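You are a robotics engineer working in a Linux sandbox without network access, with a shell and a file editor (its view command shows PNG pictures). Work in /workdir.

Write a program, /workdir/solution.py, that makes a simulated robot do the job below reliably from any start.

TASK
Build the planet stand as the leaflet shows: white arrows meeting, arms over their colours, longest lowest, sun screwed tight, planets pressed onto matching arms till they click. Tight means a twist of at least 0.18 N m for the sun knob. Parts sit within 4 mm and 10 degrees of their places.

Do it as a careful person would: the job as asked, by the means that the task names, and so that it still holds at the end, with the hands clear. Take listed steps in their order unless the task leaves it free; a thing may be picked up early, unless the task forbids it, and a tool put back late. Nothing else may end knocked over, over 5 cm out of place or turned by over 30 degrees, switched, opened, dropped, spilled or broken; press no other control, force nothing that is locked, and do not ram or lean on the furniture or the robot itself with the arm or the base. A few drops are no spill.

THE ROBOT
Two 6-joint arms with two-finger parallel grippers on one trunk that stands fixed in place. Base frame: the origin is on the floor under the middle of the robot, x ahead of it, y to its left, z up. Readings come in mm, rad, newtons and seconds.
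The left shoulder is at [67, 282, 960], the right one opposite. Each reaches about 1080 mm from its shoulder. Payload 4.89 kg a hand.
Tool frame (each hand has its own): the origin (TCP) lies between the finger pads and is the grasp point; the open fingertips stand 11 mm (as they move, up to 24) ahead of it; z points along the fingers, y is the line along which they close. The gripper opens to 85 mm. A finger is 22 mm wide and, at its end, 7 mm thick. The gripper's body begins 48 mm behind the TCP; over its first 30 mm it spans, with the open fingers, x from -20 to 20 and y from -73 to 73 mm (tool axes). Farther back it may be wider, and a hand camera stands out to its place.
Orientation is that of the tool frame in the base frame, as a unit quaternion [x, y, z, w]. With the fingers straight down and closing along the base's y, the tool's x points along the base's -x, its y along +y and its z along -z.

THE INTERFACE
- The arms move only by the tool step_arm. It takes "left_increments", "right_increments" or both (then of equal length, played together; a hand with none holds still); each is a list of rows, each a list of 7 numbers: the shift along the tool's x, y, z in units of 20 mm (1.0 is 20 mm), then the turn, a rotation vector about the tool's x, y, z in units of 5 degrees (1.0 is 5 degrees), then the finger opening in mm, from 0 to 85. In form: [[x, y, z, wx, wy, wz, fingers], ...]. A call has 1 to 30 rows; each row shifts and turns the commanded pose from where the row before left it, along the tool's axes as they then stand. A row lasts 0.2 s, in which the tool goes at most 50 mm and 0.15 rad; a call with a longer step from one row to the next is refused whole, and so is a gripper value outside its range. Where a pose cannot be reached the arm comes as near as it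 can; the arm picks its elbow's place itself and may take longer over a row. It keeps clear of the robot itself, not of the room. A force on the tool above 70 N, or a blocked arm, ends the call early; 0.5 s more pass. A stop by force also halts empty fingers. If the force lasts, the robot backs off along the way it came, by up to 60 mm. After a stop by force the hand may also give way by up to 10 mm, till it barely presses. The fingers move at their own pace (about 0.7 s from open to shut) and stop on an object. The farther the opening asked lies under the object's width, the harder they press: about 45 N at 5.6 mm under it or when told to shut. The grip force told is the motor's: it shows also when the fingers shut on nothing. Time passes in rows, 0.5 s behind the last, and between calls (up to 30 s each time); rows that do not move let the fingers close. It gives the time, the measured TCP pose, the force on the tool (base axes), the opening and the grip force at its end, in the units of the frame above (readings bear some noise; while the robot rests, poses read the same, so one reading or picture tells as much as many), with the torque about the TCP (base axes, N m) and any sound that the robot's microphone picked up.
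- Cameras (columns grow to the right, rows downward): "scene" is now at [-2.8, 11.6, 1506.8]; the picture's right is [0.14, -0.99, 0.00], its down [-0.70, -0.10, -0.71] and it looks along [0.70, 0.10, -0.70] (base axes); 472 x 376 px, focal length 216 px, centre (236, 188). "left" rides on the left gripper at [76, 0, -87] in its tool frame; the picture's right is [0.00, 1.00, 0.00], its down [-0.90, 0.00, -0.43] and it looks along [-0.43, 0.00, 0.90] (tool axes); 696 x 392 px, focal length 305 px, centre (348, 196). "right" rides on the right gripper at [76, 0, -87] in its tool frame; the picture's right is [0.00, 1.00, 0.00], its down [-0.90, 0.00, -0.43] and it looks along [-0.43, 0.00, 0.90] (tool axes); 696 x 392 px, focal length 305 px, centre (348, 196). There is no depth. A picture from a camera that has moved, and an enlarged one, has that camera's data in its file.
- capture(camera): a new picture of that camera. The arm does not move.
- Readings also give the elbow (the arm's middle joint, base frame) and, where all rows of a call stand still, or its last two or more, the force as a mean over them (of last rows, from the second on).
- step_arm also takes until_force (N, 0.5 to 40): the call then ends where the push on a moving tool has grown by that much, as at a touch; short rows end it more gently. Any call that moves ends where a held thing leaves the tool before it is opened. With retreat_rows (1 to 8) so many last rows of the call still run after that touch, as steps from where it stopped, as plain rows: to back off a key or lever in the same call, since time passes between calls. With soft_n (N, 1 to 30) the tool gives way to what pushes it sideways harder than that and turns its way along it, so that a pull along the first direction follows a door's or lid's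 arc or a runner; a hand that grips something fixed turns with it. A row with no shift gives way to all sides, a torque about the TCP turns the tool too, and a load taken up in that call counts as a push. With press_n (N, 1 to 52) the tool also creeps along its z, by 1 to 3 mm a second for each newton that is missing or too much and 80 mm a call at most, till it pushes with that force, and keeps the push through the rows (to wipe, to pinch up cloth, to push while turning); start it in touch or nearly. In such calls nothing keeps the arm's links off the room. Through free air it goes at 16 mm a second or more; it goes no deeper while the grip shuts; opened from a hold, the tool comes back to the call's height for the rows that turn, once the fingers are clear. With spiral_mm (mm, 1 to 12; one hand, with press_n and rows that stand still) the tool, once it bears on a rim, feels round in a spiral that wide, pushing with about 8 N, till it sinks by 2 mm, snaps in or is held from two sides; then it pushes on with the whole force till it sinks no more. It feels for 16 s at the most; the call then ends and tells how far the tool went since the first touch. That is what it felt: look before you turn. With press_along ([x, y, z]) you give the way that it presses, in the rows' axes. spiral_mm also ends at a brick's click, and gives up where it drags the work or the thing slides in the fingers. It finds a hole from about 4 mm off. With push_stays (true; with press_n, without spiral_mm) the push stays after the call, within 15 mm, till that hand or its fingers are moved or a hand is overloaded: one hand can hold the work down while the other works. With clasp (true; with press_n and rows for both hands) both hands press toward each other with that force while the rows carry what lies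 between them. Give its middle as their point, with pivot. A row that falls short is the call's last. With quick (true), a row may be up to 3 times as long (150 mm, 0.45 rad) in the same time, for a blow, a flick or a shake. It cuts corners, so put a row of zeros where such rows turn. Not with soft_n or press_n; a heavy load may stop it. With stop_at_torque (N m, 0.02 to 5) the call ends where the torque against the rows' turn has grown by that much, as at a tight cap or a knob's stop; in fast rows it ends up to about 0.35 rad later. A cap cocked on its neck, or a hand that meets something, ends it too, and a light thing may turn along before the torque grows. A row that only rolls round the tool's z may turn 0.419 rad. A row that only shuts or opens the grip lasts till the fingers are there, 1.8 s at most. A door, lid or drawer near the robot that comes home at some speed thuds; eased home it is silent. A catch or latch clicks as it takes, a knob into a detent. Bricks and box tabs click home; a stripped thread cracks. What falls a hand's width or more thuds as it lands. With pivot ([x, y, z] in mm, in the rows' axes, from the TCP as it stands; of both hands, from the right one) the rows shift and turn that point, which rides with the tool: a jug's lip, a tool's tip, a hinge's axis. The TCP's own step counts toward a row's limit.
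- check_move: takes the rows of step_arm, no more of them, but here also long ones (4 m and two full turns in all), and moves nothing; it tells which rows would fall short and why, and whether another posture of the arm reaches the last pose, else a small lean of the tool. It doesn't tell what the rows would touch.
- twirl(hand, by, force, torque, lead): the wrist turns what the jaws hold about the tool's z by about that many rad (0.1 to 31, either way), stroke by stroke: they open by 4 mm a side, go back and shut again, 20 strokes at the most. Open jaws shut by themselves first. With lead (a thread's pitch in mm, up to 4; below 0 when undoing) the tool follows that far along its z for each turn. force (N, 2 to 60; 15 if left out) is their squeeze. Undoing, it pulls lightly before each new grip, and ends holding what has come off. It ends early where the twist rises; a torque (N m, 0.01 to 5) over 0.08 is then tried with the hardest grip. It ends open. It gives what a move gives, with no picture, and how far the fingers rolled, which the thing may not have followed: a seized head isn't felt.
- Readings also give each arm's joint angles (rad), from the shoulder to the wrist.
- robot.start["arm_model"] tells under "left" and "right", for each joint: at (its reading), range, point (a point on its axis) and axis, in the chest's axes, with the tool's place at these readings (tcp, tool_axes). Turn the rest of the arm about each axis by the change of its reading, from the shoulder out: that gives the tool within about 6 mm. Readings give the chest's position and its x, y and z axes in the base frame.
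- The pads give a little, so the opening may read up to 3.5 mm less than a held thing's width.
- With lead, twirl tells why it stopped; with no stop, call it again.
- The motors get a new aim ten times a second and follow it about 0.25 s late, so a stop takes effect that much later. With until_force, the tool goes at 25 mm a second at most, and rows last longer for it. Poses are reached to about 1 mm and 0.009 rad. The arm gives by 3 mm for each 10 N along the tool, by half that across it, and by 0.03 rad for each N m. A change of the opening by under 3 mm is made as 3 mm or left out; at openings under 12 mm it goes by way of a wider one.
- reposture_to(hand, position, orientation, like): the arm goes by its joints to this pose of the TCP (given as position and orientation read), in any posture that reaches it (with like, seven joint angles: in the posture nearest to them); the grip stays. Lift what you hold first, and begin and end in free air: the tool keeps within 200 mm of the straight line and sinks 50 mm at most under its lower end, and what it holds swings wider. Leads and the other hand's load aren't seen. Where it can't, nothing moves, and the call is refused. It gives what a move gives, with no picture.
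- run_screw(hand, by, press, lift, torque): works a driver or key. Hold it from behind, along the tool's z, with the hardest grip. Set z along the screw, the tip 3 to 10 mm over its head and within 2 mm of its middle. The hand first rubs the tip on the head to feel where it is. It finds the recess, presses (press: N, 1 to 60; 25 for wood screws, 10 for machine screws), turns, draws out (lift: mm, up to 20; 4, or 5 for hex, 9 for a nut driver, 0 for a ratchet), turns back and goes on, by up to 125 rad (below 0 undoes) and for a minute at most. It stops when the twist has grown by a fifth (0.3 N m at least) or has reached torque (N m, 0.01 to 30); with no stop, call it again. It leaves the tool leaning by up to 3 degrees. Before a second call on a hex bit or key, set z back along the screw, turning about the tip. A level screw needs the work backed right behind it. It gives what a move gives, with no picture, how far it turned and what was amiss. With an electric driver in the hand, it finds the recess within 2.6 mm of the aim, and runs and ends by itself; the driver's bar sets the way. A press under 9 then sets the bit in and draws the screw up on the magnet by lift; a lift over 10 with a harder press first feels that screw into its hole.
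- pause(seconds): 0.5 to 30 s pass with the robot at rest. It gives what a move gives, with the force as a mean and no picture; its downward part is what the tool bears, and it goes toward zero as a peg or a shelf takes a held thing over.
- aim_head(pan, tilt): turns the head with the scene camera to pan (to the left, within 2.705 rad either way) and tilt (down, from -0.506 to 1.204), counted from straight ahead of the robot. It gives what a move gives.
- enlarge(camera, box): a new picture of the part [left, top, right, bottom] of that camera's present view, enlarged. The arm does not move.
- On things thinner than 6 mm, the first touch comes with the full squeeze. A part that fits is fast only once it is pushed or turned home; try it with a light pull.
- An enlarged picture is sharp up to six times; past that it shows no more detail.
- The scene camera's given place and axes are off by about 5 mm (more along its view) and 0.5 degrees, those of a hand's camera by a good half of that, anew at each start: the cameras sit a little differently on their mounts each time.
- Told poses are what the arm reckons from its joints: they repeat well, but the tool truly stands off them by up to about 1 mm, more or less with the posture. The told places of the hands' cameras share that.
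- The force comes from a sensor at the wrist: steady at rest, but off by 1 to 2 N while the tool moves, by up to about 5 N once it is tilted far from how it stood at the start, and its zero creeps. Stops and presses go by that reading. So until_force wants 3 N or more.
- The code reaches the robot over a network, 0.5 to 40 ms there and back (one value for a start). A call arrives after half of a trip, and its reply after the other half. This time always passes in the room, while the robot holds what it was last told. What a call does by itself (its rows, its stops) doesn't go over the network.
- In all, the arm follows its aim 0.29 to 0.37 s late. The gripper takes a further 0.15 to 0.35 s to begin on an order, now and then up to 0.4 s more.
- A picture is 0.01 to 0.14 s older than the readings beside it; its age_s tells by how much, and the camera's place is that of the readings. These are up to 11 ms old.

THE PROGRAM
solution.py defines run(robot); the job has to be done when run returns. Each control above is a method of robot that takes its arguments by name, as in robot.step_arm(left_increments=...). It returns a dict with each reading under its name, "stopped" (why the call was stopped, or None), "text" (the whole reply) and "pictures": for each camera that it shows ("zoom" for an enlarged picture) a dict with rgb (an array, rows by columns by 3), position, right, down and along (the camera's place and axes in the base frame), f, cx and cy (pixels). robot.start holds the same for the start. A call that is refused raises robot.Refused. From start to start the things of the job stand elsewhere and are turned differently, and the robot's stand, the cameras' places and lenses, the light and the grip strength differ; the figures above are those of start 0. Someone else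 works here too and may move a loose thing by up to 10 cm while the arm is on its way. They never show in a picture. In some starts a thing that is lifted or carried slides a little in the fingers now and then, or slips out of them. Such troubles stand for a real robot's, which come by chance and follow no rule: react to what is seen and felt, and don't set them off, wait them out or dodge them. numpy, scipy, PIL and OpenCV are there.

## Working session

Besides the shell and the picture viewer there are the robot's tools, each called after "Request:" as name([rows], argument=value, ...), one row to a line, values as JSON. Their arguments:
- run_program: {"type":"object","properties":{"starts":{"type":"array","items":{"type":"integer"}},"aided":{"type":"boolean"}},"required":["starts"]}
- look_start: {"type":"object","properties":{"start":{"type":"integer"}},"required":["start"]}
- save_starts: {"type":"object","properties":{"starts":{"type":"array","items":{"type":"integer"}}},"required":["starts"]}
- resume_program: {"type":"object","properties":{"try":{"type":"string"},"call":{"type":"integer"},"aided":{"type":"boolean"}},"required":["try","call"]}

Start 0 reads:
time_s: 0.0
left_position: [565.2, 310.5, 1038.4]
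left_orientation: [0.0, 1.0, 0.0, 0.0]
left_contact_force: [0.0, 0.0, 0.0]
left_ft_torque: [0.0, 0.0, 0.0]
left_width: 85.1
left_grasp_force: 0.0
left_joint angles: [-0.049, 0.051, 0.0, 1.789, 1.84, 1.571, -0.049]
left_elbow: [82.0, 414.0, 1384.0]
right_position: [536.4, -162.2, 1079.4]
right_orientation: [0.001, 1.0, 0.001, -0.001]
right_contact_force: [0.0, 0.0, 0.0]
right_ft_torque: [0.0, 0.0, 0.0]
right_width: 85.1
right_grasp_force: 0.1
right_joint angles: [0.244, 0.089, 0.0, 1.641, 1.728, 1.569, 0.246]
right_elbow: [95.1, -403.9, 1383.0]
chest position: [-0.0, 0.0, 959.9]
chest axes: [[1.0, 0.0, 0.0], [0.0, 1.0, 0.0], [0.0, 0.0, 1.0]]
head pan, tilt: [0.138, 0.782]
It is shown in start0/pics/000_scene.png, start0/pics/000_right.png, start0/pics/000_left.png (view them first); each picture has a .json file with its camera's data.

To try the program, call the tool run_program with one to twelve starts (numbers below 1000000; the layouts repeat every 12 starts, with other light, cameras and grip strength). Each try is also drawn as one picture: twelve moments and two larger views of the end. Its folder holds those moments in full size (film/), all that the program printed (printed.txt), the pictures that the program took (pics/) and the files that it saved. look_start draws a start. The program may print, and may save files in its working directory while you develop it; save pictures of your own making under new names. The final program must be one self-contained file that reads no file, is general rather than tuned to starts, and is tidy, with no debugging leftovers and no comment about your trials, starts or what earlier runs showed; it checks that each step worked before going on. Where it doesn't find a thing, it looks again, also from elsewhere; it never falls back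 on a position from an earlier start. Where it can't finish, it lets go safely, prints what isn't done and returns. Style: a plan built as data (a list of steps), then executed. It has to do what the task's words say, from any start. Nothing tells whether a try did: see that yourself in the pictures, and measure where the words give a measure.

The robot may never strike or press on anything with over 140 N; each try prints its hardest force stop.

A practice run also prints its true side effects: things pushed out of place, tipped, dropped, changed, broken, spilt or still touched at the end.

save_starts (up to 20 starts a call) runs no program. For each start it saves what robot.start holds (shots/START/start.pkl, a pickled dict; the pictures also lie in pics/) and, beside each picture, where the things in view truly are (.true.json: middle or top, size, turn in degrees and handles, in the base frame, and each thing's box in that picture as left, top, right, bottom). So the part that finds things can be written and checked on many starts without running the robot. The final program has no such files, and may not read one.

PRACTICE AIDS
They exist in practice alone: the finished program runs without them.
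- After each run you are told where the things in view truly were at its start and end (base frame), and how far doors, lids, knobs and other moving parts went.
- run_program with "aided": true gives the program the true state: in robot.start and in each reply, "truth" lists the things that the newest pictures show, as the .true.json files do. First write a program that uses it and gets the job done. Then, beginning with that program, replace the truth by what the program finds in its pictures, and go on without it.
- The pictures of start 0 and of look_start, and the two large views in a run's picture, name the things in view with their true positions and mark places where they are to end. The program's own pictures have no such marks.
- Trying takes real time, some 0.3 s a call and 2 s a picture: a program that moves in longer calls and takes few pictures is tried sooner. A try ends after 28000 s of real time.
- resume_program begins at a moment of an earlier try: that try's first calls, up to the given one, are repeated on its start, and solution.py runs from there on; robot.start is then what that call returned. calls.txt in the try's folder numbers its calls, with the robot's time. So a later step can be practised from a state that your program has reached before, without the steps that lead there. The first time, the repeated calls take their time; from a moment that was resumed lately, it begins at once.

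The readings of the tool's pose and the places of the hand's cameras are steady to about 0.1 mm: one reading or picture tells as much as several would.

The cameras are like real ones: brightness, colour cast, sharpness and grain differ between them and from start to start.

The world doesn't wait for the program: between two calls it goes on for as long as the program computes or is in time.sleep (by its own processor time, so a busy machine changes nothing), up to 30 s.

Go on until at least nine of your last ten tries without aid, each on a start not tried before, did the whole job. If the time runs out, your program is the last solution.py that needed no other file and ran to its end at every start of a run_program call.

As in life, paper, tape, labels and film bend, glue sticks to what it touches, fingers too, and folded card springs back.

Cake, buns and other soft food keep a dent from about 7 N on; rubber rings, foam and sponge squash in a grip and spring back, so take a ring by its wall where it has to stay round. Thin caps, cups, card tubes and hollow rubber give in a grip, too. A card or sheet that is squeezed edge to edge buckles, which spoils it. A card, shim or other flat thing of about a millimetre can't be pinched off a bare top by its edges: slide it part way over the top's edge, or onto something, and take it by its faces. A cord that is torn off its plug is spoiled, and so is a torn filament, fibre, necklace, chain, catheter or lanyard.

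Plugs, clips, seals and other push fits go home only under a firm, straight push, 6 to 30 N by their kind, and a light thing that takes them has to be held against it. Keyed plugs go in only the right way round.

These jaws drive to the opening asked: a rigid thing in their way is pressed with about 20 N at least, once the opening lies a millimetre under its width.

```bash
cd /workdir; ls -laR . | head -50; cat start0/pics/*.json
```

```text
.:
total 16
drwxr-xr-x  4 agent agent 4096 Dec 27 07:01 .
drwxr-xr-x 22 root  root  4096 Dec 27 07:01 ..
drwxr-xr-x  2 agent agent 4096 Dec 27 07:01 pics
drwxr-xr-x  3 agent agent 4096 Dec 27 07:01 start0

./pics:
total 8
drwxr-xr-x 2 agent agent 4096 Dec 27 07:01 .
drwxr-xr-x 4 agent agent 4096 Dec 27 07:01 ..

./start0:
total 12
drwxr-xr-x 3 agent agent 4096 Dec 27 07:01 .
drwxr-xr-x 4 agent agent 4096 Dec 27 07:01 ..
drwxr-xr-x 2 agent agent 4096 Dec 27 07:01 pics

./start0/pics:
total 1020
drwxr-xr-x 2 agent agent   4096 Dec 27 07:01 .
drwxr-xr-x 3 agent agent   4096 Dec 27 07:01 ..
-rw-r--r-- 1 agent agent    194 Jan  1  1970 000_left.json
-rw-r--r-- 1 agent agent 398708 Jan  1  1970 000_left.png
-rw-r--r-- 1 agent agent    193 Jan  1  1970 000_right.json
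-rw-r--r-- 1 agent agent 378794 Jan  1  1970 000_right.png
-rw-r--r-- 1 agent agent    193 Jan  1  1970 000_scene.json
-rw-r--r-- 1 agent agent 240771 Jan  1  1970 000_scene.png
{"position": [488.6, 310.2, 1125.5], "right": [0.0012, 1.0, -0.0011], "down": [0.9024, -0.0006, 0.4309], "along": [0.4309, -0.0016, -0.9024], "f": 304.8, "cx": 348.0, "cy": 196.0, "age_s": 0.05}{"position": [460.5, -161.9, 1165.5], "right": [0.0026, 1.0, 0.0008], "down": [0.903, -0.0028, 0.4296], "along": [0.4296, -0.0003, -0.903], "f": 304.8, "cx": 348.0, "cy": 196.0, "age_s": 0.044}{"position": [-2.8, 11.6, 1506.8], "right": [0.1376, -0.9905, 0.0], "down": [-0.6979, -0.097, -0.7096], "along": [0.7028, 0.0976, -0.7046], "f": 215.6, "cx": 236.0, "cy": 188.0, "age_s": 0.036}
```

View /workdir/start0/pics/000_scene.png

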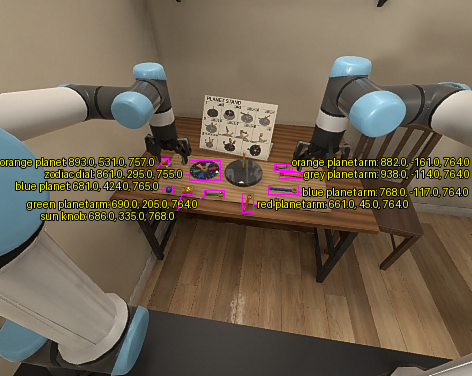

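View /workdir/start0/pics/000_right.png

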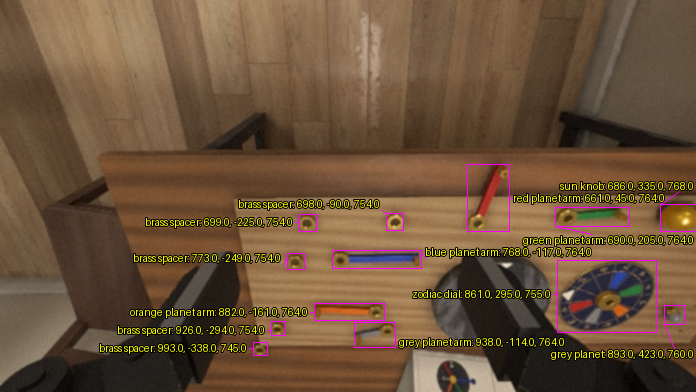

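View /workdir/start0/pics/000_left.png

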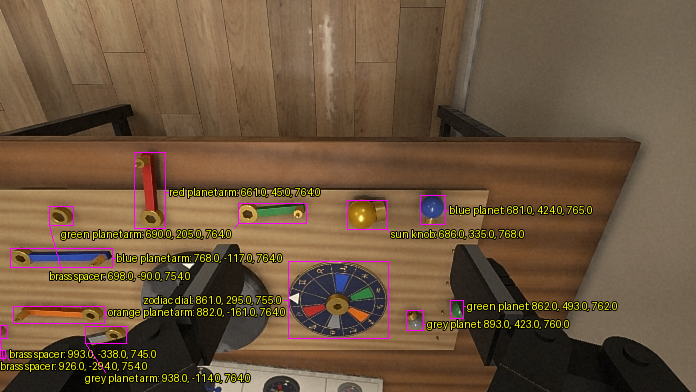

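Request:
save_starts(starts=[0,1,2,3,4,5,6,7,8,9,10,11])

```text
shots/0: start.pkl, pics/000_scene.true.json, pics/000_right.true.json, pics/000_left.true.json
shots/1: start.pkl, pics/000_scene.true.json, pics/000_right.true.json, pics/000_left.true.json
shots/2: start.pkl, pics/000_scene.true.json, pics/000_right.true.json, pics/000_left.true.json
shots/3: start.pkl, pics/000_scene.true.json, pics/000_right.true.json, pics/000_left.true.json
shots/4: start.pkl, pics/000_scene.true.json, pics/000_right.true.json, pics/000_left.true.json
shots/5: start.pkl, pics/000_scene.true.json, pics/000_right.true.json, pics/000_left.true.json
shots/6: start.pkl, pics/000_scene.true.json, pics/000_right.true.json, pics/000_left.true.json
shots/7: start.pkl, pics/000_scene.true.json, pics/000_right.true.json, pics/000_left.true.json
shots/8: start.pkl, pics/000_scene.true.json, pics/000_right.true.json, pics/000_left.true.json
shots/9: start.pkl, pics/000_scene.true.json, pics/000_right.true.json, pics/000_left.true.json
shots/10: start.pkl, pics/000_scene.true.json, pics/000_right.true.json, pics/000_left.true.json
shots/11: start.pkl, pics/000_scene.true.json, pics/000_right.true.json, pics/000_left.true.json
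```

Request:
look_start(start=1)

```text
time_s: 0.0
left_position: [640.2, 260.2, 996.0]
left_orientation: [0.0, 1.0, 0.0, 0.0]
left_contact_force: [0.0, 0.0, 0.0]
left_ft_torque: [0.0, 0.0, 0.0]
left_width: 85.3
left_grasp_force: 0.1
left_joint angles: [0.044, 0.279, 0.0, 1.632, 1.911, 1.571, 0.044]
left_elbow: [177.0, 407.9, 1369.1]
right_position: [589.5, -216.4, 1048.2]
right_orientation: [0.001, 1.0, 0.0, 0.001]
right_contact_force: [0.0, 0.0, 0.0]
right_ft_torque: [0.0, 0.0, 0.0]
right_width: 85.3
right_grasp_force: 0.1
right_joint angles: [0.129, 0.164, 0.0, 1.637, 1.801, 1.571, 0.131]
right_elbow: [128.0, -403.8, 1378.9]
chest position: [0.1, 0.0, 959.9]
chest axes: [[1.0, -0.0004, 0.0], [0.0004, 1.0, 0.0], [0.0, 0.0, 1.0]]
head pan, tilt: [0.03, 0.759]
pictures: runs/002_start1/pics/000_scene.png, runs/002_start1/pics/000_right.png, runs/002_start1/pics/000_left.png
```

```bash
cd /workdir; ls -R shots/0 runs; cat shots/0/pics/000_scene.true.json; echo; cat shots/0/pics/000_left.true.json; python3 -c "
import pickle
d=pickle.load(open('shots/0/start.pkl','rb'))
for k,v in d.items():
    if k!='pictures': print(k,v)
for k,v in d['pictures'].items():
    print(k,{a:(b if a!='rgb' else b.shape) for a,b in v.items()})
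"; nproc; free -g; python3 -c "import cv2,scipy,numpy;print(cv2.__version__,scipy.__version__,numpy.__version__)"; pip list 2>/dev/null
```

```text
runs:
002_start1

runs/002_start1:
pics

runs/002_start1/pics:
000_left.json
000_left.png
000_right.json
000_right.png
000_scene.json
000_scene.png

shots/0:
pics
start.pkl

shots/0/pics:
000_left.json
000_left.png
000_left.true.json
000_right.json
000_right.png
000_right.true.json
000_scene.json
000_scene.png
000_scene.true.json
{"time_s": 0.0, "things": [{"name": "zodiac dial", "centre": [861.0, 295.0, 755.0], "size": [163.0, 163.0, 13.0], "yaw": -8.0, "tilt": 0, "foot_top_z": [749.0, 762.0], "box": [189, 160, 220, 180]}, {"name": "blue planet arm", "centre": [768.0, -117.0, 764.0], "size": [143.0, 28.0, 30.0], "yaw": 91.0, "tilt": 0, "foot_top_z": [749.0, 778.0], "box": [268, 185, 298, 194]}, {"name": "brass spacer", "centre": [699.0, -225.0, 754.0], "size": [25.0, 25.0, 10.0], "yaw": 130.0, "tilt": 0, "foot_top_z": [749.0, 759.0]}, {"name": "orange planet arm", "centre": [882.0, -161.0, 764.0], "size": [125.0, 28.0, 30.0], "yaw": -94.0, "tilt": 0, "foot_top_z": [749.0, 778.0], "box": [279, 172, 303, 178]}, {"name": "brass spacer", "centre": [993.0, -338.0, 745.0], "size": [25.0, 25.0, 10.0], "yaw": 138.0, "tilt": 0, "foot_top_z": [740.0, 750.0]}, {"name": "red planet arm", "centre": [661.0, 45.0, 764.0], "size": [109.0, 28.0, 30.0], "yaw": 169.0, "tilt": 0, "foot_top_z": [749.0, 778.0], "box": [242, 193, 253, 212]}, {"name": "brass spacer", "centre": [926.0, -294.0, 754.0], "size": [25.0, 25.0, 10.0], "yaw": 18.0, "tilt": 0, "foot_top_z": [749.0, 759.0]}, {"name": "green planet arm", "centre": [690.0, 205.0, 764.0], "size": [93.0, 28.0, 30.0], "yaw": 96.0, "tilt": 0, "foot_top_z": [749.0, 778.0], "box": [204, 190, 224, 197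]}, {"name": "brass spacer", "centre": [698.0, -90.0, 754.0], "size": [25.0, 25.0, 10.0], "yaw": 161.0, "tilt": 0, "foot_top_z": [749.0, 759.0]}, {"name": "grey planet arm", "centre": [938.0, -114.0, 764.0], "size": [77.0, 28.0, 30.0], "yaw": -75.0, "tilt": 0, "foot_top_z": [749.0, 778.0], "box": [274, 164, 289, 170]}, {"name": "brass spacer", "centre": [773.0, -249.0, 754.0], "size": [25.0, 25.0, 10.0], "yaw": 114.0, "tilt": 0, "foot_top_z": [749.0, 759.0]}, {"name": "blue planet", "centre": [681.0, 424.0, 765.0], "size": [31.0, 31.0, 39.0], "yaw": -90.0, "tilt": 90, "foot_top_z": [746.0, 783.0], "box": [165, 185, 172, 193]}, {"name": "orange planet", "centre": [893.0, 531.0, 757.0], "size": [33.0, 33.0, 41.0], "yaw": 67.0, "tilt": 89, "foot_top_z": [734.0, 779.0], "box": [161, 158, 168, 165]}, {"name": "green planet", "centre": [862.0, 493.0, 762.0], "size": [28.0, 28.0, 35.0], "yaw": 3.0, "tilt": 71, "foot_top_z": [739.0, 784.0]}, {"name": "grey planet", "centre": [893.0, 423.0, 760.0], "size": [24.0, 24.0, 31.0], "yaw": -149.0, "tilt": 76, "foot_top_z": [745.0, 775.0]}, {"name": "sun knob", "centre": [686.0, 335.0, 768.0], "size": [40.0, 40.0, 50.0], "yaw": 95.0, "tilt": 78, "foot_top_z": [743.0, 793.0], "box": [181, 185, 193, 194]}]}
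{"time_s": 0.0, "things": [{"name": "zodiac dial", "centre": [861.0, 295.0, 755.0], "size": [163.0, 163.0, 13.0], "yaw": -8.0, "tilt": 0, "foot_top_z": [749.0, 762.0], "box": [288, 261, 388, 338]}, {"name": "blue planet arm", "centre": [768.0, -117.0, 764.0], "size": [143.0, 28.0, 30.0], "yaw": 91.0, "tilt": 0, "foot_top_z": [749.0, 778.0], "box": [10, 248, 112, 267]}, {"name": "brass spacer", "centre": [699.0, -225.0, 754.0], "size": [25.0, 25.0, 10.0], "yaw": 130.0, "tilt": 0, "foot_top_z": [749.0, 759.0]}, {"name": "orange planet arm", "centre": [882.0, -161.0, 764.0], "size": [125.0, 28.0, 30.0], "yaw": -94.0, "tilt": 0, "foot_top_z": [749.0, 778.0], "box": [13, 306, 104, 323]}, {"name": "brass spacer", "centre": [993.0, -338.0, 745.0], "size": [25.0, 25.0, 10.0], "yaw": 138.0, "tilt": 0, "foot_top_z": [740.0, 750.0], "box": [0, 350, 5, 358]}, {"name": "red planet arm", "centre": [661.0, 45.0, 764.0], "size": [109.0, 28.0, 30.0], "yaw": 169.0, "tilt": 0, "foot_top_z": [749.0, 778.0], "box": [134, 152, 165, 228]}, {"name": "brass spacer", "centre": [926.0, -294.0, 754.0], "size": [25.0, 25.0, 10.0], "yaw": 18.0, "tilt": 0, "foot_top_z": [749.0, 759.0], "box": [0, 325, 7, 338]}, {"name": "green planet arm", "centre": [690.0, 205.0, 764.0], "size": [93.0, 28.0, 30.0], "yaw": 96.0, "tilt": 0, "foot_top_z": [749.0, 778.0], "box": [238, 203, 306, 223]}, {"name": "brass spacer", "centre": [698.0, -90.0, 754.0], "size": [25.0, 25.0, 10.0], "yaw": 161.0, "tilt": 0, "foot_top_z": [749.0, 759.0], "box": [49, 206, 73, 225]}, {"name": "grey planet arm", "centre": [938.0, -114.0, 764.0], "size": [77.0, 28.0, 30.0], "yaw": -75.0, "tilt": 0, "foot_top_z": [749.0, 778.0], "box": [85, 326, 126, 343]}, {"name": "brass spacer", "centre": [773.0, -249.0, 754.0], "size": [25.0, 25.0, 10.0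], "yaw": 114.0, "tilt": 0, "foot_top_z": [749.0, 759.0]}, {"name": "blue planet", "centre": [681.0, 424.0, 765.0], "size": [31.0, 31.0, 39.0], "yaw": -90.0, "tilt": 90, "foot_top_z": [746.0, 783.0], "box": [420, 195, 445, 224]}, {"name": "orange planet", "centre": [893.0, 531.0, 757.0], "size": [33.0, 33.0, 41.0], "yaw": 67.0, "tilt": 89, "foot_top_z": [734.0, 779.0]}, {"name": "green planet", "centre": [862.0, 493.0, 762.0], "size": [28.0, 28.0, 35.0], "yaw": 3.0, "tilt": 71, "foot_top_z": [739.0, 784.0], "box": [450, 300, 463, 318]}, {"name": "grey planet", "centre": [893.0, 423.0, 760.0], "size": [24.0, 24.0, 31.0], "yaw": -149.0, "tilt": 76, "foot_top_z": [745.0, 775.0], "box": [406, 310, 423, 330]}, {"name": "sun knob", "centre": [686.0, 335.0, 768.0], "size": [40.0, 40.0, 50.0], "yaw": 95.0, "tilt": 78, "foot_top_z": [743.0, 793.0], "box": [347, 200, 387, 229]}]}stopped None
text time_s: 0.0
left_position: [565.2, 310.5, 1038.4]
left_orientation: [0.0, 1.0, 0.0, 0.0]
left_contact_force: [0.0, 0.0, 0.0]
left_ft_torque: [0.0, 0.0, 0.0]
left_width: 85.1
left_grasp_force: 0.0
left_joint angles: [-0.049, 0.051, 0.0, 1.789, 1.84, 1.571, -0.049]
left_elbow: [82.0, 414.0, 1384.0]
right_position: [536.4, -162.2, 1079.4]
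right_orientation: [0.001, 1.0, 0.001, -0.001]
right_contact_force: [0.0, 0.0, 0.0]
right_ft_torque: [0.0, 0.0, 0.0]
right_width: 85.1
right_grasp_force: 0.1
right_joint angles: [0.244, 0.089, 0.0, 1.641, 1.728, 1.569, 0.246]
right_elbow: [95.1, -403.9, 1383.0]
chest position: [-0.0, 0.0, 959.9]
chest axes: [[1.0, 0.0, 0.0], [0.0, 1.0, 0.0], [0.0, 0.0, 1.0]]
head pan, tilt: [0.138, 0.782]
time_s 0.0
left_position [565.2, 310.5, 1038.4]
left_orientation [0.0, 1.0, 0.0, 0.0]
left_contact_force [0.0, 0.0, 0.0]
left_ft_torque [0.0, 0.0, 0.0]
left_width 85.1
left_grasp_force 0.0
left_joint angles [-0.049, 0.051, 0.0, 1.789, 1.84, 1.571, -0.049]
left_elbow [82.0, 414.0, 1384.0]
right_position [536.4, -162.2, 1079.4]
right_orientation [0.001, 1.0, 0.001, -0.001]
right_contact_force [0.0, 0.0, 0.0]
right_ft_torque [0.0, 0.0, 0.0]
right_width 85.1
right_grasp_force 0.1
right_joint angles [0.244, 0.089, 0.0, 1.641, 1.728, 1.569, 0.246]
right_elbow [95.1, -403.9, 1383.0]
chest position [-0.0, 0.0, 959.9]
chest axes [[1.0, 0.0, 0.0], [0.0, 1.0, 0.0], [0.0, 0.0, 1.0]]
head pan, tilt [0.138, 0.782]
arm_model {'left': {'at': [-0.04887, 0.04992, 0.0, 1.78949, 1.83975, 1.57062, -0.04887], 'range': [[-2.96706, 2.96706], [-1.65806, 1.95477], [0.0, 0.0], [0.03491, 2.86234], [-1.15192, 4.76475], [-2.96706, 2.96706], [-3.05433, 3.05433]], 'point': [[60.0, 420.0, 0.0], [66.7, 282.2, 0.0], [66.7, 282.2, 0.0], [81.5, 414.0, 424.5], [459.0, 432.5, 320.4], [465.2, 305.7, 320.4], [565.1, 310.5, 220.4]], 'axis': [[0.0, 0.0, -1.0], [-0.0489, 0.9988, 0.0], [0.0, 0.0, 0.0], [-0.0489, 0.9988, 0.0], [0.0489, -0.9988, 0.0], [0.9988, 0.0489, 0.0003], [-0.0004, 0.0001, 1.0]], 'slides': [False, False, False, False, False, False, False], 'tcp': [565.2, 310.5, 78.4], 'tool_axes': [[-1.0, -0.0001, -0.0004], [-0.0001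, 1.0, -0.0001], [0.0004, -0.0001, -1.0]]}, 'right': {'at': [0.24522, 0.08936, 0.0, 1.64009, 1.72875, 1.5687, 0.24627], 'range': [[-2.96706, 2.96706], [-1.65806, 1.95477], [0.0, 0.0], [0.03491, 2.86234], [-1.15192, 4.76475], [-2.96706, 2.96706], [-3.05433, 3.05433]], 'point': [[60.0, -420.0, 0.0], [26.5, -286.1, 0.0], [26.5, -286.1, 0.0], [95.1, -404.0, 423.3], [470.6, -310.0, 361.4], [439.7, -186.8, 361.4], [536.6, -162.4, 261.3]], 'axis': [[0.0, 0.0, 1.0], [-0.2428, 0.9701, 0.0], [0.0, 0.0, 0.0], [-0.2428, 0.9701, 0.0], [0.2428, -0.9701, 0.0], [-0.9701, -0.2428, 0.0007], [-0.0012, 0.0018, -1.0]], 'slides': [False, False, False, False, False, False, False], 'tcp': [536.5, -162.1, 119.3], 'tool_axes': [[-1.0, 0.0011, 0.0012], [0.0011, 1.0, 0.0018], [-0.0012, 0.0018, -1.0]]}}
scene {'position': array([  -2.8,   11.6, 1506.8]), 'right': array([ 0.1376, -0.9905,  0.    ]), 'down': array([-0.6979, -0.097 , -0.7096]), 'along': array([ 0.7028,  0.0976, -0.7046]), 'f': 215.6, 'cx': 236.0, 'cy': 188.0, 'age_s': 0.036, 'rgb': (376, 472, 3)}
right {'position': array([ 460.5, -161.9, 1165.5]), 'right': array([2.6e-03, 1.0e+00, 8.0e-04]), 'down': array([ 0.903 , -0.0028,  0.4296]), 'along': array([ 4.296e-01, -3.000e-04, -9.030e-01]), 'f': 304.8, 'cx': 348.0, 'cy': 196.0, 'age_s': 0.044, 'rgb': (392, 696, 3)}
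left {'position': array([ 488.6,  310.2, 1125.5]), 'right': array([ 0.0012,  1.    , -0.0011]), 'down': array([ 9.024e-01, -6.000e-04,  4.309e-01]), 'along': array([ 0.4309, -0.0016, -0.9024]), 'f': 304.8, 'cx': 348.0, 'cy': 196.0, 'age_s': 0.05, 'rgb': (392, 696, 3)}
2
               total        used        free      shared  buff/cache   available
Mem:               3           0           3           0           0           3
Swap:              0           0           0
4.12.0 1.16.1 2.3.5
```

View /workdir/runs/002_start1/pics/000_scene.png

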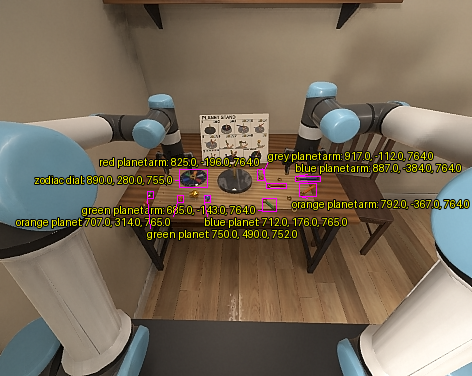

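View /workdir/runs/002_start1/pics/000_left.png

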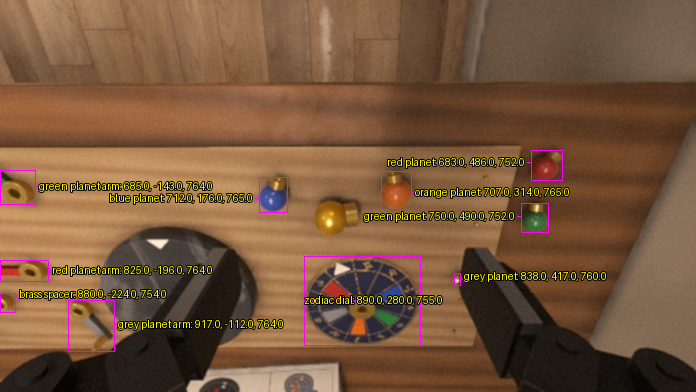

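```bash
cd /workdir; cat > solution.py <<'EOF'
import numpy as np
def run(robot):
    r=robot.enlarge(camera="scene", box=[196,88,286,164])
    print(r['text'])
    r=robot.enlarge(camera="scene", box=[200,92,244,128])
    r=robot.enlarge(camera="scene", box=[238,96,282,132])
    r=robot.enlarge(camera="scene", box=[198,120,242,156])
    r=robot.enlarge(camera="scene", box=[234,124,278,160])
    r=robot.enlarge(camera="scene", box=[215,140,275,195])
    r=robot.enlarge(camera="scene", box=[150,140,330,220])
    r=robot.enlarge(camera="left", box=[280,255,400,345])
    r=robot.enlarge(camera="left", box=[335,180,455,250])
    r=robot.enlarge(camera="left", box=[220,180,340,250])
    print({k:(v if k!='rgb' else v.shape) for k,v in r['pictures']['zoom'].items()})
EOF
python3 - <<'EOF'
import json,glob
for s in range(12):
    seen={}
    for c in ['scene','left','right']:
        for t in json.load(open(f'shots/{s}/pics/000_{c}.true.json'))['things']:
            seen[(t['name'],tuple(t['centre']))]=t
    print('---',s)
    for k,t in sorted(seen.items()):
        print('  ',t['name'],t['centre'],t['size'],t['yaw'],t['tilt'],t['foot_top_z'], {a:b for a,b in t.items() if a not in('name','centre','size','yaw','tilt','foot_top_z','box')} or '')
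EOF
```

```text
--- 0
   blue planet [681.0, 424.0, 765.0] [31.0, 31.0, 39.0] -90.0 90 [746.0, 783.0] 
   blue planet arm [768.0, -117.0, 764.0] [143.0, 28.0, 30.0] 91.0 0 [749.0, 778.0] 
   brass spacer [698.0, -90.0, 754.0] [25.0, 25.0, 10.0] 161.0 0 [749.0, 759.0] 
   brass spacer [699.0, -225.0, 754.0] [25.0, 25.0, 10.0] 130.0 0 [749.0, 759.0] 
   brass spacer [773.0, -249.0, 754.0] [25.0, 25.0, 10.0] 114.0 0 [749.0, 759.0] 
   brass spacer [926.0, -294.0, 754.0] [25.0, 25.0, 10.0] 18.0 0 [749.0, 759.0] 
   brass spacer [993.0, -338.0, 745.0] [25.0, 25.0, 10.0] 138.0 0 [740.0, 750.0] 
   green planet [862.0, 493.0, 762.0] [28.0, 28.0, 35.0] 3.0 71 [739.0, 784.0] 
   green planet arm [690.0, 205.0, 764.0] [93.0, 28.0, 30.0] 96.0 0 [749.0, 778.0] 
   grey planet [893.0, 423.0, 760.0] [24.0, 24.0, 31.0] -149.0 76 [745.0, 775.0] 
   grey planet arm [938.0, -114.0, 764.0] [77.0, 28.0, 30.0] -75.0 0 [749.0, 778.0] 
   orange planet [893.0, 531.0, 757.0] [33.0, 33.0, 41.0] 67.0 89 [734.0, 779.0] 
   orange planet arm [882.0, -161.0, 764.0] [125.0, 28.0, 30.0] -94.0 0 [749.0, 778.0] 
   red planet arm [661.0, 45.0, 764.0] [109.0, 28.0, 30.0] 169.0 0 [749.0, 778.0] 
   sun knob [686.0, 335.0, 768.0] [40.0, 40.0, 50.0] 95.0 78 [743.0, 793.0] 
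   zodiac dial [861.0, 295.0, 755.0] [163.0, 163.0, 13.0] -8.0 0 [749.0, 762.0] 
--- 1
   blue planet [712.0, 176.0, 765.0] [31.0, 31.0, 39.0] -17.0 90 [749.0, 780.0] 
   blue planet arm [887.0, -384.0, 764.0] [143.0, 28.0, 30.0] -86.0 0 [749.0, 778.0] 
   brass spacer [656.0, -266.0, 752.0] [25.0, 25.0, 10.0] 69.0 46 [737.0, 768.0] 
   brass spacer [676.0, -380.0, 754.0] [25.0, 25.0, 10.0] -108.0 0 [749.0, 759.0] 
   brass spacer [729.0, -254.0, 754.0] [25.0, 25.0, 10.0] -7.0 0 [749.0, 759.0] 
   brass spacer [880.0, -224.0, 754.0] [25.0, 25.0, 10.0] -90.0 0 [749.0, 759.0] 
   brass spacer [935.0, -275.0, 754.0] [25.0, 25.0, 10.0] 170.0 0 [749.0, 759.0] 
   green planet [750.0, 490.0, 752.0] [28.0, 28.0, 35.0] 91.0 73 [731.0, 774.0] 
   green planet arm [685.0, -143.0, 764.0] [93.0, 28.0, 30.0] -142.0 0 [749.0, 778.0] 
   grey planet [838.0, 417.0, 760.0] [24.0, 24.0, 31.0] -76.0 76 [745.0, 775.0] 
   grey planet arm [917.0, -112.0, 764.0] [77.0, 28.0, 30.0] 18.0 0 [749.0, 778.0] 
   orange planet [707.0, 314.0, 765.0] [33.0, 33.0, 41.0] -170.0 89 [749.0, 782.0] 
   orange planet arm [792.0, -367.0, 764.0] [125.0, 28.0, 30.0] -52.0 0 [749.0, 778.0] 
   red planet [683.0, 486.0, 752.0] [26.0, 26.0, 33.0] 45.0 75 [732.0, 771.0] 
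   red planet arm [825.0, -196.0, 764.0] [109.0, 28.0, 30.0] -90.0 0 [749.0, 778.0] 
   zodiac dial [890.0, 280.0, 755.0] [163.0, 163.0, 13.0] -65.0 0 [749.0, 762.0] 
--- 2
   blue planet [731.0, 427.0, 754.0] [31.0, 31.0, 39.0] 111.0 69 [729.0, 779.0] 
   blue planet arm [703.0, -44.0, 764.0] [143.0, 28.0, 30.0] 64.0 0 [749.0, 778.0] 
   brass spacer [668.0, -371.0, 754.0] [25.0, 25.0, 10.0] -173.0 0 [749.0, 759.0] 
   brass spacer [722.0, -352.0, 754.0] [25.0, 25.0, 10.0] -3.0 0 [749.0, 759.0] 
   brass spacer [824.0, -443.0, 750.0] [25.0, 25.0, 10.0] 108.0 29 [739.0, 762.0] 
   brass spacer [834.0, -345.0, 754.0] [25.0, 25.0, 10.0] 155.0 0 [749.0, 759.0] 
   brass spacer [914.0, -401.0, 754.0] [25.0, 25.0, 10.0] -135.0 0 [749.0, 759.0] 
   green planet [669.0, 294.0, 763.0] [28.0, 28.0, 35.0] 106.0 93 [746.0, 779.0] 
   green planet arm [672.0, -254.0, 764.0] [93.0, 28.0, 30.0] -106.0 0 [749.0, 778.0] 
   grey planet [703.0, 151.0, 760.0] [24.0, 24.0, 31.0] 151.0 76 [745.0, 775.0] 
   grey planet arm [944.0, -230.0, 764.0] [77.0, 28.0, 30.0] -92.0 0 [749.0, 778.0] 
   orange planet [874.0, 415.0, 757.0] [33.0, 33.0, 41.0] 62.0 97 [737.0, 777.0] 
   orange planet arm [882.0, -262.0, 764.0] [125.0, 28.0, 30.0] -94.0 0 [749.0, 778.0] 
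   red planet [730.0, 328.0, 761.0] [26.0, 26.0, 33.0] 14.0 73 [744.0, 778.0] 
   red planet arm [793.0, -245.0, 764.0] [109.0, 28.0, 30.0] 118.0 0 [749.0, 778.0] 
   zodiac dial [871.0, 211.0, 755.0] [163.0, 163.0, 13.0] 171.0 0 [749.0, 762.0] 
--- 3
   blue planet [691.0, 437.0, 765.0] [31.0, 31.0, 39.0] 36.0 90 [749.0, 780.0] 
   blue planet arm [693.0, -126.0, 764.0] [143.0, 28.0, 30.0] -163.0 0 [749.0, 778.0] 
   brass spacer [654.0, -37.0, 751.0] [25.0, 25.0, 10.0] 27.0 32 [738.0, 764.0] 
   brass spacer [673.0, -234.0, 754.0] [25.0, 25.0, 10.0] 69.0 0 [749.0, 759.0] 
   brass spacer [718.0, -261.0, 754.0] [25.0, 25.0, 10.0] -30.0 0 [749.0, 759.0] 
   brass spacer [801.0, -93.0, 754.0] [25.0, 25.0, 10.0] -17.0 0 [749.0, 759.0] 
   green planet [600.0, 408.0, 752.0] [28.0, 28.0, 35.0] -21.0 73 [731.0, 773.0] 
   green planet arm [685.0, 78.0, 764.0] [93.0, 28.0, 30.0] 128.0 0 [749.0, 778.0] 
   grey planet [862.0, 426.0, 760.0] [24.0, 24.0, 31.0] 77.0 76 [745.0, 775.0] 
   grey planet arm [932.0, -151.0, 764.0] [77.0, 28.0, 30.0] -96.0 0 [749.0, 778.0] 
   orange planet [962.0, 441.0, 765.0] [33.0, 33.0, 41.0] 25.0 89 [749.0, 782.0] 
   orange planet arm [882.0, -212.0, 764.0] [125.0, 28.0, 30.0] -94.0 0 [749.0, 778.0] 
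   red planet [775.0, 529.0, 752.0] [26.0, 26.0, 33.0] -108.0 74 [730.0, 773.0] 
   red planet arm [809.0, -242.0, 764.0] [109.0, 28.0, 30.0] 89.0 0 [749.0, 778.0] 
   sun knob [756.0, 318.0, 768.0] [40.0, 40.0, 50.0] -146.0 78 [743.0, 793.0] 
   zodiac dial [911.0, 283.0, 755.0] [163.0, 163.0, 13.0] 81.0 0 [749.0, 762.0] 
--- 4
   blue planet [692.0, 497.0, 765.0] [31.0, 31.0, 39.0] 76.0 90 [743.0, 786.0] 
   blue planet arm [689.0, -156.0, 764.0] [143.0, 28.0, 30.0] 45.0 0 [749.0, 778.0] 
   brass spacer [780.0, -87.0, 754.0] [25.0, 25.0, 10.0] -90.0 0 [749.0, 759.0] 
   brass spacer [787.0, -297.0, 754.0] [25.0, 25.0, 10.0] -93.0 0 [749.0, 759.0] 
   brass spacer [835.0, -329.0, 754.0] [25.0, 25.0, 10.0] -56.0 0 [749.0, 759.0] 
   brass spacer [859.0, -268.0, 754.0] [25.0, 25.0, 10.0] 58.0 0 [749.0, 759.0] 
   brass spacer [946.0, -178.0, 754.0] [25.0, 25.0, 10.0] -38.0 0 [749.0, 759.0] 
   green planet [631.0, 444.0, 753.0] [28.0, 28.0, 35.0] -145.0 71 [729.0, 777.0] 
   green planet arm [693.0, 115.0, 764.0] [93.0, 28.0, 30.0] -72.0 0 [749.0, 778.0] 
   grey planet [883.0, 470.0, 764.0] [24.0, 24.0, 31.0] -90.0 0 [749.0, 780.0] 
   grey planet arm [717.0, -11.0, 764.0] [77.0, 28.0, 30.0] 94.0 0 [749.0, 778.0] 
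   orange planet [924.0, 476.0, 766.0] [33.0, 33.0, 41.0] -85.0 89 [746.0, 785.0] 
   orange planet arm [882.0, -162.0, 764.0] [125.0, 28.0, 30.0] -94.0 0 [749.0, 778.0] 
   red planet [635.0, 285.0, 752.0] [26.0, 26.0, 33.0] -173.0 75 [732.0, 771.0] 
   red planet arm [825.0, -146.0, 764.0] [109.0, 28.0, 30.0] -90.0 0 [749.0, 778.0] 
   zodiac dial [890.0, 330.0, 755.0] [163.0, 163.0, 13.0] -65.0 0 [749.0, 762.0] 
--- 5
   blue planet [796.0, 401.0, 765.0] [31.0, 31.0, 39.0] 179.0 90 [749.0, 780.0] 
   blue planet arm [766.0, -169.0, 764.0] [143.0, 28.0, 30.0] 95.0 0 [749.0, 778.0] 
   brass spacer [649.0, -92.0, 750.0] [25.0, 25.0, 10.0] -92.0 25 [740.0, 760.0] 
   brass spacer [863.0, -109.0, 754.0] [25.0, 25.0, 10.0] -150.0 0 [749.0, 759.0] 
   brass spacer [935.0, -275.0, 754.0] [25.0, 25.0, 10.0] 81.0 0 [749.0, 759.0] 
   brass spacer [984.0, -340.0, 752.0] [25.0, 25.0, 10.0] -101.0 42 [738.0, 766.0] 
   green planet [719.0, 367.0, 763.0] [28.0, 28.0, 35.0] 175.0 92 [748.0, 777.0] 
   green planet arm [640.0, -325.0, 761.0] [93.0, 28.0, 30.0] -157.0 8 [740.0, 782.0] 
   grey planet [1030.0, 473.0, 751.0] [24.0, 24.0, 31.0] -49.0 77 [731.0, 771.0] 
   grey planet arm [812.0, -304.0, 764.0] [77.0, 28.0, 30.0] 170.0 0 [749.0, 778.0] 
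   orange planet [846.0, 507.0, 757.0] [33.0, 33.0, 41.0] 94.0 89 [734.0, 779.0] 
   orange planet arm [690.0, -203.0, 764.0] [125.0, 28.0, 30.0] 62.0 0 [749.0, 778.0] 
   red planet [673.0, 299.0, 761.0] [26.0, 26.0, 33.0] 7.0 73 [744.0, 778.0] 
   red planet arm [825.0, -196.0, 764.0] [109.0, 28.0, 30.0] -90.0 0 [749.0, 778.0] 
   sun knob [719.0, 159.0, 768.0] [40.0, 40.0, 50.0] -159.0 78 [743.0, 793.0] 
   zodiac dial [851.0, 271.0, 755.0] [163.0, 163.0, 13.0] -172.0 0 [749.0, 762.0] 
--- 6
   blue planet [665.0, 415.0, 765.0] [31.0, 31.0, 39.0] 43.0 90 [745.0, 784.0] 
   blue planet arm [767.0, -167.0, 764.0] [143.0, 28.0, 30.0] 99.0 0 [749.0, 778.0] 
   brass spacer [646.0, -34.0, 745.0] [25.0, 25.0, 10.0] 12.0 0 [740.0, 750.0] 
   brass spacer [703.0, -156.0, 754.0] [25.0, 25.0, 10.0] -96.0 0 [749.0, 759.0] 
   brass spacer [726.0, -48.0, 754.0] [25.0, 25.0, 10.0] 40.0 0 [749.0, 759.0] 
   brass spacer [874.0, -271.0, 754.0] [25.0, 25.0, 10.0] -107.0 0 [749.0, 759.0] 
   brass spacer [902.0, -208.0, 754.0] [25.0, 25.0, 10.0] -50.0 0 [749.0, 759.0] 
   green planet [790.0, 522.0, 752.0] [28.0, 28.0, 35.0] 107.0 73 [731.0, 774.0] 
   green planet arm [804.0, -322.0, 764.0] [93.0, 28.0, 30.0] -59.0 0 [749.0, 778.0] 
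   grey planet [711.0, 300.0, 760.0] [24.0, 24.0, 31.0] 169.0 76 [745.0, 775.0] 
   grey planet arm [944.0, -130.0, 764.0] [77.0, 28.0, 30.0] -92.0 0 [749.0, 778.0] 
   orange planet arm [854.0, -94.0, 764.0] [125.0, 28.0, 30.0] -53.0 0 [749.0, 778.0] 
   red planet [685.0, 209.0, 761.0] [26.0, 26.0, 33.0] 104.0 73 [744.0, 778.0] 
   red planet arm [656.0, 39.0, 764.0] [109.0, 28.0, 30.0] -171.0 0 [749.0, 778.0] 
   sun knob [727.0, 483.0, 768.0] [40.0, 40.0, 50.0] 177.0 78 [743.0, 793.0] 
   zodiac dial [886.0, 298.0, 755.0] [163.0, 163.0, 13.0] 4.0 0 [749.0, 762.0] 
--- 7
   blue planet [681.0, 211.0, 765.0] [31.0, 31.0, 39.0] -44.0 90 [749.0, 780.0] 
   blue planet arm [685.0, -181.0, 764.0] [143.0, 28.0, 30.0] -161.0 0 [749.0, 778.0] 
   brass spacer [659.0, -295.0, 750.0] [25.0, 25.0, 10.0] -50.0 25 [738.0, 762.0] 
   brass spacer [714.0, -261.0, 754.0] [25.0, 25.0, 10.0] -134.0 0 [749.0, 759.0] 
   brass spacer [778.0, -63.0, 754.0] [25.0, 25.0, 10.0] 15.0 0 [749.0, 759.0] 
   brass spacer [812.0, -247.0, 754.0] [25.0, 25.0, 10.0] -144.0 0 [749.0, 759.0] 
   brass spacer [850.0, -10.0, 754.0] [25.0, 25.0, 10.0] 140.0 0 [749.0, 759.0] 
   green planet [749.0, 454.0, 763.0] [28.0, 28.0, 35.0] -99.0 92 [748.0, 777.0] 
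   green planet arm [688.0, -43.0, 764.0] [93.0, 28.0, 30.0] -94.0 0 [749.0, 778.0] 
   grey planet arm [944.0, -80.0, 764.0] [77.0, 28.0, 30.0] -92.0 0 [749.0, 778.0] 
   orange planet [735.0, 274.0, 765.0] [33.0, 33.0, 41.0] 98.0 89 [749.0, 782.0] 
   orange planet arm [882.0, -112.0, 764.0] [125.0, 28.0, 30.0] -94.0 0 [749.0, 778.0] 
   red planet [644.0, 289.0, 752.0] [26.0, 26.0, 33.0] -140.0 75 [732.0, 771.0] 
   red planet arm [825.0, -96.0, 764.0] [109.0, 28.0, 30.0] -90.0 0 [749.0, 778.0] 
   sun knob [695.0, 379.0, 768.0] [40.0, 40.0, 50.0] -136.0 78 [743.0, 793.0] 
   zodiac dial [890.0, 380.0, 755.0] [163.0, 163.0, 13.0] -65.0 0 [749.0, 762.0] 
--- 8
   blue planet [842.0, 575.0, 754.0] [31.0, 31.0, 39.0] 107.0 69 [729.0, 779.0] 
   blue planet arm [944.0, -315.0, 761.0] [143.0, 28.0, 30.0] -113.0 5 [740.0, 782.0] 
   brass spacer [699.0, -207.0, 750.0] [25.0, 25.0, 10.0] 163.0 24 [739.0, 761.0] 
   brass spacer [744.0, -199.0, 754.0] [25.0, 25.0, 10.0] -106.0 0 [749.0, 759.0] 
   brass spacer [801.0, -299.0, 745.0] [25.0, 25.0, 10.0] -75.0 0 [740.0, 750.0] 
   brass spacer [910.0, -203.0, 754.0] [25.0, 25.0, 10.0] -115.0 0 [749.0, 759.0] 
   brass spacer [988.0, -99.0, 754.0] [25.0, 25.0, 10.0] 169.0 0 [749.0, 759.0] 
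   green planet [752.0, 328.0, 763.0] [28.0, 28.0, 35.0] -103.0 93 [746.0, 779.0] 
   green planet arm [727.0, -41.0, 764.0] [93.0, 28.0, 30.0] -153.0 0 [749.0, 778.0] 
   grey planet [955.0, 525.0, 760.0] [24.0, 24.0, 31.0] 35.0 77 [740.0, 780.0] 
   grey planet arm [705.0, 133.0, 764.0] [77.0, 28.0, 30.0] 156.0 0 [749.0, 779.0] 
   orange planet [827.0, 450.0, 766.0] [33.0, 33.0, 41.0] 125.0 89 [745.0, 786.0] 
   orange planet arm [932.0, -112.0, 764.0] [125.0, 28.0, 30.0] -94.0 0 [749.0, 778.0] 
   red planet [663.0, 332.0, 752.0] [26.0, 26.0, 33.0] -20.0 74 [733.0, 771.0] 
   red planet arm [806.0, -161.0, 764.0] [109.0, 28.0, 30.0] -99.0 0 [749.0, 778.0] 
   zodiac dial [959.0, 362.0, 755.0] [163.0, 163.0, 13.0] 81.0 0 [749.0, 762.0] 
--- 9
   blue planet [741.0, 323.0, 765.0] [31.0, 31.0, 39.0] -176.0 90 [749.0, 780.0] 
   blue planet arm [768.0, -271.0, 764.0] [143.0, 28.0, 30.0] -87.0 0 [749.0, 778.0] 
   brass spacer [661.0, -263.0, 754.0] [25.0, 25.0, 10.0] 42.0 0 [749.0, 759.0] 
   brass spacer [686.0, -198.0, 754.0] [25.0, 25.0, 10.0] 166.0 0 [749.0, 759.0] 
   brass spacer [717.0, -110.0, 754.0] [25.0, 25.0, 10.0] -49.0 0 [749.0, 759.0] 
   brass spacer [727.0, -394.0, 754.0] [25.0, 25.0, 10.0] -176.0 0 [749.0, 759.0] 
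   brass spacer [861.0, -399.0, 754.0] [25.0, 25.0, 10.0] -21.0 0 [749.0, 759.0] 
   green planet [997.0, 394.0, 752.0] [28.0, 28.0, 35.0] 51.0 73 [728.0, 776.0] 
   green planet arm [684.0, 34.0, 764.0] [93.0, 28.0, 30.0] 118.0 0 [749.0, 778.0] 
   grey planet [708.0, 193.0, 760.0] [24.0, 24.0, 31.0] 73.0 76 [745.0, 775.0] 
   grey planet arm [945.0, -416.0, 764.0] [77.0, 28.0, 30.0] 101.0 0 [749.0, 778.0] 
   orange planet [842.0, 370.0, 765.0] [33.0, 33.0, 41.0] 105.0 89 [749.0, 782.0] 
   orange planet arm [882.0, -262.0, 764.0] [125.0, 28.0, 30.0] -94.0 0 [749.0, 778.0] 
   red planet [722.0, 131.0, 761.0] [26.0, 26.0, 33.0] 91.0 73 [744.0, 778.0] 
   red planet arm [825.0, -246.0, 764.0] [109.0, 28.0, 30.0] -90.0 0 [749.0, 778.0] 
   zodiac dial [865.0, 216.0, 755.0] [163.0, 163.0, 13.0] -175.0 0 [749.0, 762.0] 
--- 10
   blue planet [962.0, 421.0, 755.0] [31.0, 31.0, 39.0] 139.0 93 [732.0, 778.0] 
   blue planet arm [818.0, -271.0, 764.0] [143.0, 28.0, 30.0] -87.0 0 [749.0, 778.0] 
   brass spacer [705.0, -387.0, 752.0] [25.0, 25.0, 10.0] -165.0 39 [739.0, 765.0] 
   brass spacer [776.0, -139.0, 754.0] [25.0, 25.0, 10.0] 150.0 0 [749.0, 759.0] 
   brass spacer [914.0, -428.0, 754.0] [25.0, 25.0, 10.0] 178.0 0 [749.0, 759.0] 
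   brass spacer [934.0, -375.0, 754.0] [25.0, 25.0, 10.0] -159.0 0 [749.0, 759.0] 
   brass spacer [997.0, -416.0, 754.0] [25.0, 25.0, 10.0] -99.0 0 [749.0, 759.0] 
   green planet [772.0, 381.0, 763.0] [28.0, 28.0, 35.0] 77.0 92 [748.0, 777.0] 
   green planet arm [693.0, -271.0, 761.0] [93.0, 28.0, 30.0] -142.0 9 [739.0, 783.0] 
   grey planet [788.0, 261.0, 760.0] [24.0, 24.0, 31.0] -128.0 76 [745.0, 775.0] 
   grey planet arm [747.0, -73.0, 764.0] [77.0, 28.0, 30.0] -36.0 0 [749.0, 778.0] 
   orange planet [852.0, 426.0, 756.0] [33.0, 33.0, 41.0] 64.0 89 [732.0, 780.0] 
   orange planet arm [932.0, -262.0, 764.0] [125.0, 28.0, 30.0] -94.0 0 [749.0, 778.0] 
   red planet [737.0, 225.0, 761.0] [26.0, 26.0, 33.0] -91.0 73 [744.0, 778.0] 
   red planet arm [826.0, -432.0, 764.0] [109.0, 28.0, 30.0] -129.0 0 [749.0, 778.0] 
   zodiac dial [928.0, 218.0, 755.0] [163.0, 163.0, 13.0] -113.0 0 [749.0, 762.0] 
--- 11
   blue planet [733.0, 285.0, 765.0] [31.0, 31.0, 39.0] -31.0 90 [744.0, 785.0] 
   blue planet arm [683.0, 112.0, 764.0] [143.0, 28.0, 30.0] 136.0 0 [749.0, 778.0] 
   brass spacer [662.0, -179.0, 754.0] [25.0, 25.0, 10.0] 98.0 0 [749.0, 759.0] 
   brass spacer [668.0, -291.0, 751.0] [25.0, 25.0, 10.0] -177.0 34 [740.0, 763.0] 
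   brass spacer [761.0, -74.0, 754.0] [25.0, 25.0, 10.0] 0.0 0 [749.0, 759.0] 
   brass spacer [896.0, -228.0, 754.0] [25.0, 25.0, 10.0] -80.0 0 [749.0, 759.0] 
   green planet arm [894.0, -1.0, 764.0] [93.0, 28.0, 30.0] 5.0 0 [749.0, 778.0] 
   grey planet [883.0, 520.0, 764.0] [24.0, 24.0, 31.0] -90.0 0 [749.0, 780.0] 
   grey planet arm [695.0, -79.0, 764.0] [77.0, 28.0, 30.0] 145.0 0 [749.0, 778.0] 
   orange planet [832.0, 579.0, 755.0] [33.0, 33.0, 41.0] 126.0 67 [728.0, 782.0] 
   orange planet arm [882.0, -112.0, 764.0] [125.0, 28.0, 30.0] -94.0 0 [749.0, 778.0] 
   red planet [748.0, 511.0, 761.0] [26.0, 26.0, 33.0] -49.0 75 [741.0, 780.0] 
   red planet arm [784.0, -211.0, 764.0] [109.0, 28.0, 30.0] 10.0 0 [749.0, 778.0] 
   sun knob [639.0, 416.0, 760.0] [40.0, 40.0, 50.0] -139.0 97 [728.0, 791.0] 
   zodiac dial [876.0, 399.0, 755.0] [163.0, 163.0, 13.0] -8.0 0 [749.0, 762.0] 
```

Request:
run_program(starts=[0], aided=true)

```text
start 0: the program ran to its end; ended at 0 s after 10 calls; force stops 0; side effects: none; picture: runs/003_start0/film.png
truly, at the start (base frame, mm): zodiac dial middle [861.0, 295.0, 755.0], turned -8.0 degrees; blue planet arm middle [768.0, -117.0, 764.0], turned 91.0 degrees; brass spacer middle [699.0, -225.0, 754.0], turned 130.0 degrees; orange planet arm middle [882.0, -161.0, 764.0], turned -94.0 degrees; brass spacer middle [993.0, -338.0, 745.0], turned 138.0 degrees; red planet arm middle [661.0, 45.0, 764.0], turned 169.0 degrees; brass spacer middle [926.0, -294.0, 754.0], turned 18.0 degrees; green planet arm middle [690.0, 205.0, 764.0], turned 96.0 degrees; brass spacer middle [698.0, -90.0, 754.0], turned 161.0 degrees; grey planet arm middle [938.0, -114.0, 764.0], turned -75.0 degrees;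 brass spacer middle [773.0, -249.0, 754.0], turned 114.0 degrees; blue planet middle [681.0, 424.0, 765.0], turned -90.0 degrees; orange planet middle [893.0, 531.0, 757.0], turned 67.0 degrees; green planet middle [862.0, 493.0, 762.0], turned 3.0 degrees; grey planet middle [893.0, 423.0, 760.0], turned -149.0 degrees; sun knob middle [686.0, 335.0, 768.0], turned 95.0 degrees
truly, at the end (base frame, mm): zodiac dial middle [861.0, 295.0, 755.0], turned -8.0 degrees; blue planet arm middle [768.0, -117.0, 764.0], turned 91.0 degrees; brass spacer middle [699.0, -225.0, 754.0], turned 130.0 degrees; orange planet arm middle [882.0, -161.0, 764.0], turned -94.0 degrees; brass spacer middle [993.0, -338.0, 745.0], turned 138.0 degrees; red planet arm middle [661.0, 45.0, 764.0], turned 169.0 degrees; brass spacer middle [926.0, -294.0, 754.0], turned 18.0 degrees; green planet arm middle [690.0, 205.0, 764.0], turned 96.0 degrees; brass spacer middle [698.0, -90.0, 754.0], turned 161.0 degrees; grey planet arm middle [938.0, -114.0, 764.0], turned -75.0 degrees; brass spacer middle [773.0, -249.0, 754.0], turned 114.0 degrees; blue planet middle [681.0, 424.0, 765.0], turned -90.0 degrees; orange planet middle [893.0, 531.0, 757.0], turned 67.0 degrees; green planet middle [862.0, 493.0, 762.0], turned 3.0 degrees; grey planet middle [893.0, 423.0, 760.0], turned -149.0 degrees; sun knob middle [686.0, 335.0, 768.0], turned 95.0 degrees
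4.95 times; it has an f, cx and cy of its own
{'position': array([ 488.6,  310.1, 1125.6]), 'right': array([ 0.0011,  1.    , -0.0014]), 'down': array([ 9.023e-01, -4.000e-04,  4.313e-01]), 'along': array([ 0.4313, -0.0018, -0.9023]), 'f': 1706.7, 'cx': 728.8, 'cy': 89.6, 'age_s': 0.033, 'rgb': (392, 696, 3)}
```

```bash
cd /workdir; ls -R runs/003_start0; cat runs/003_start0/printed.txt; cat runs/003_start0/calls.txt
```

```text
runs/003_start0:
calls.txt
film
film.png
pics
printed.txt
solution.py

runs/003_start0/film:
00_0s.png
01_0s.png
02_0s.png
03_0s.png
04_0s.png
05_0s.png
06_0s.png
07_0s.png
08_0s.png
09_0s.png
10_0s.png
11_0s.png

runs/003_start0/pics:
000_left.json
000_left.png
000_right.json
000_right.png
000_scene.json
000_scene.png
001_zoom.json
001_zoom.png
002_zoom.json
002_zoom.png
003_zoom.json
003_zoom.png
004_zoom.json
004_zoom.png
005_zoom.json
005_zoom.png
006_zoom.json
006_zoom.png
007_zoom.json
007_zoom.png
008_zoom.json
008_zoom.png
009_zoom.json
009_zoom.png
010_zoom.json
010_zoom.png
4.95 times; it has an f, cx and cy of its own
{'position': array([ 488.6,  310.1, 1125.6]), 'right': array([ 0.0011,  1.    , -0.0014]), 'down': array([ 9.023e-01, -4.000e-04,  4.313e-01]), 'along': array([ 0.4313, -0.0018, -0.9023]), 'f': 1706.7, 'cx': 728.8, 'cy': 89.6, 'age_s': 0.033, 'rgb': (392, 696, 3)}
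1 0.1 s enlarge
2 0.1 s enlarge
3 0.1 s enlarge
4 0.1 s enlarge
5 0.1 s enlarge
6 0.2 s enlarge
7 0.2 s enlarge
8 0.2 s enlarge
9 0.2 s enlarge
10 0.2 s enlarge
```

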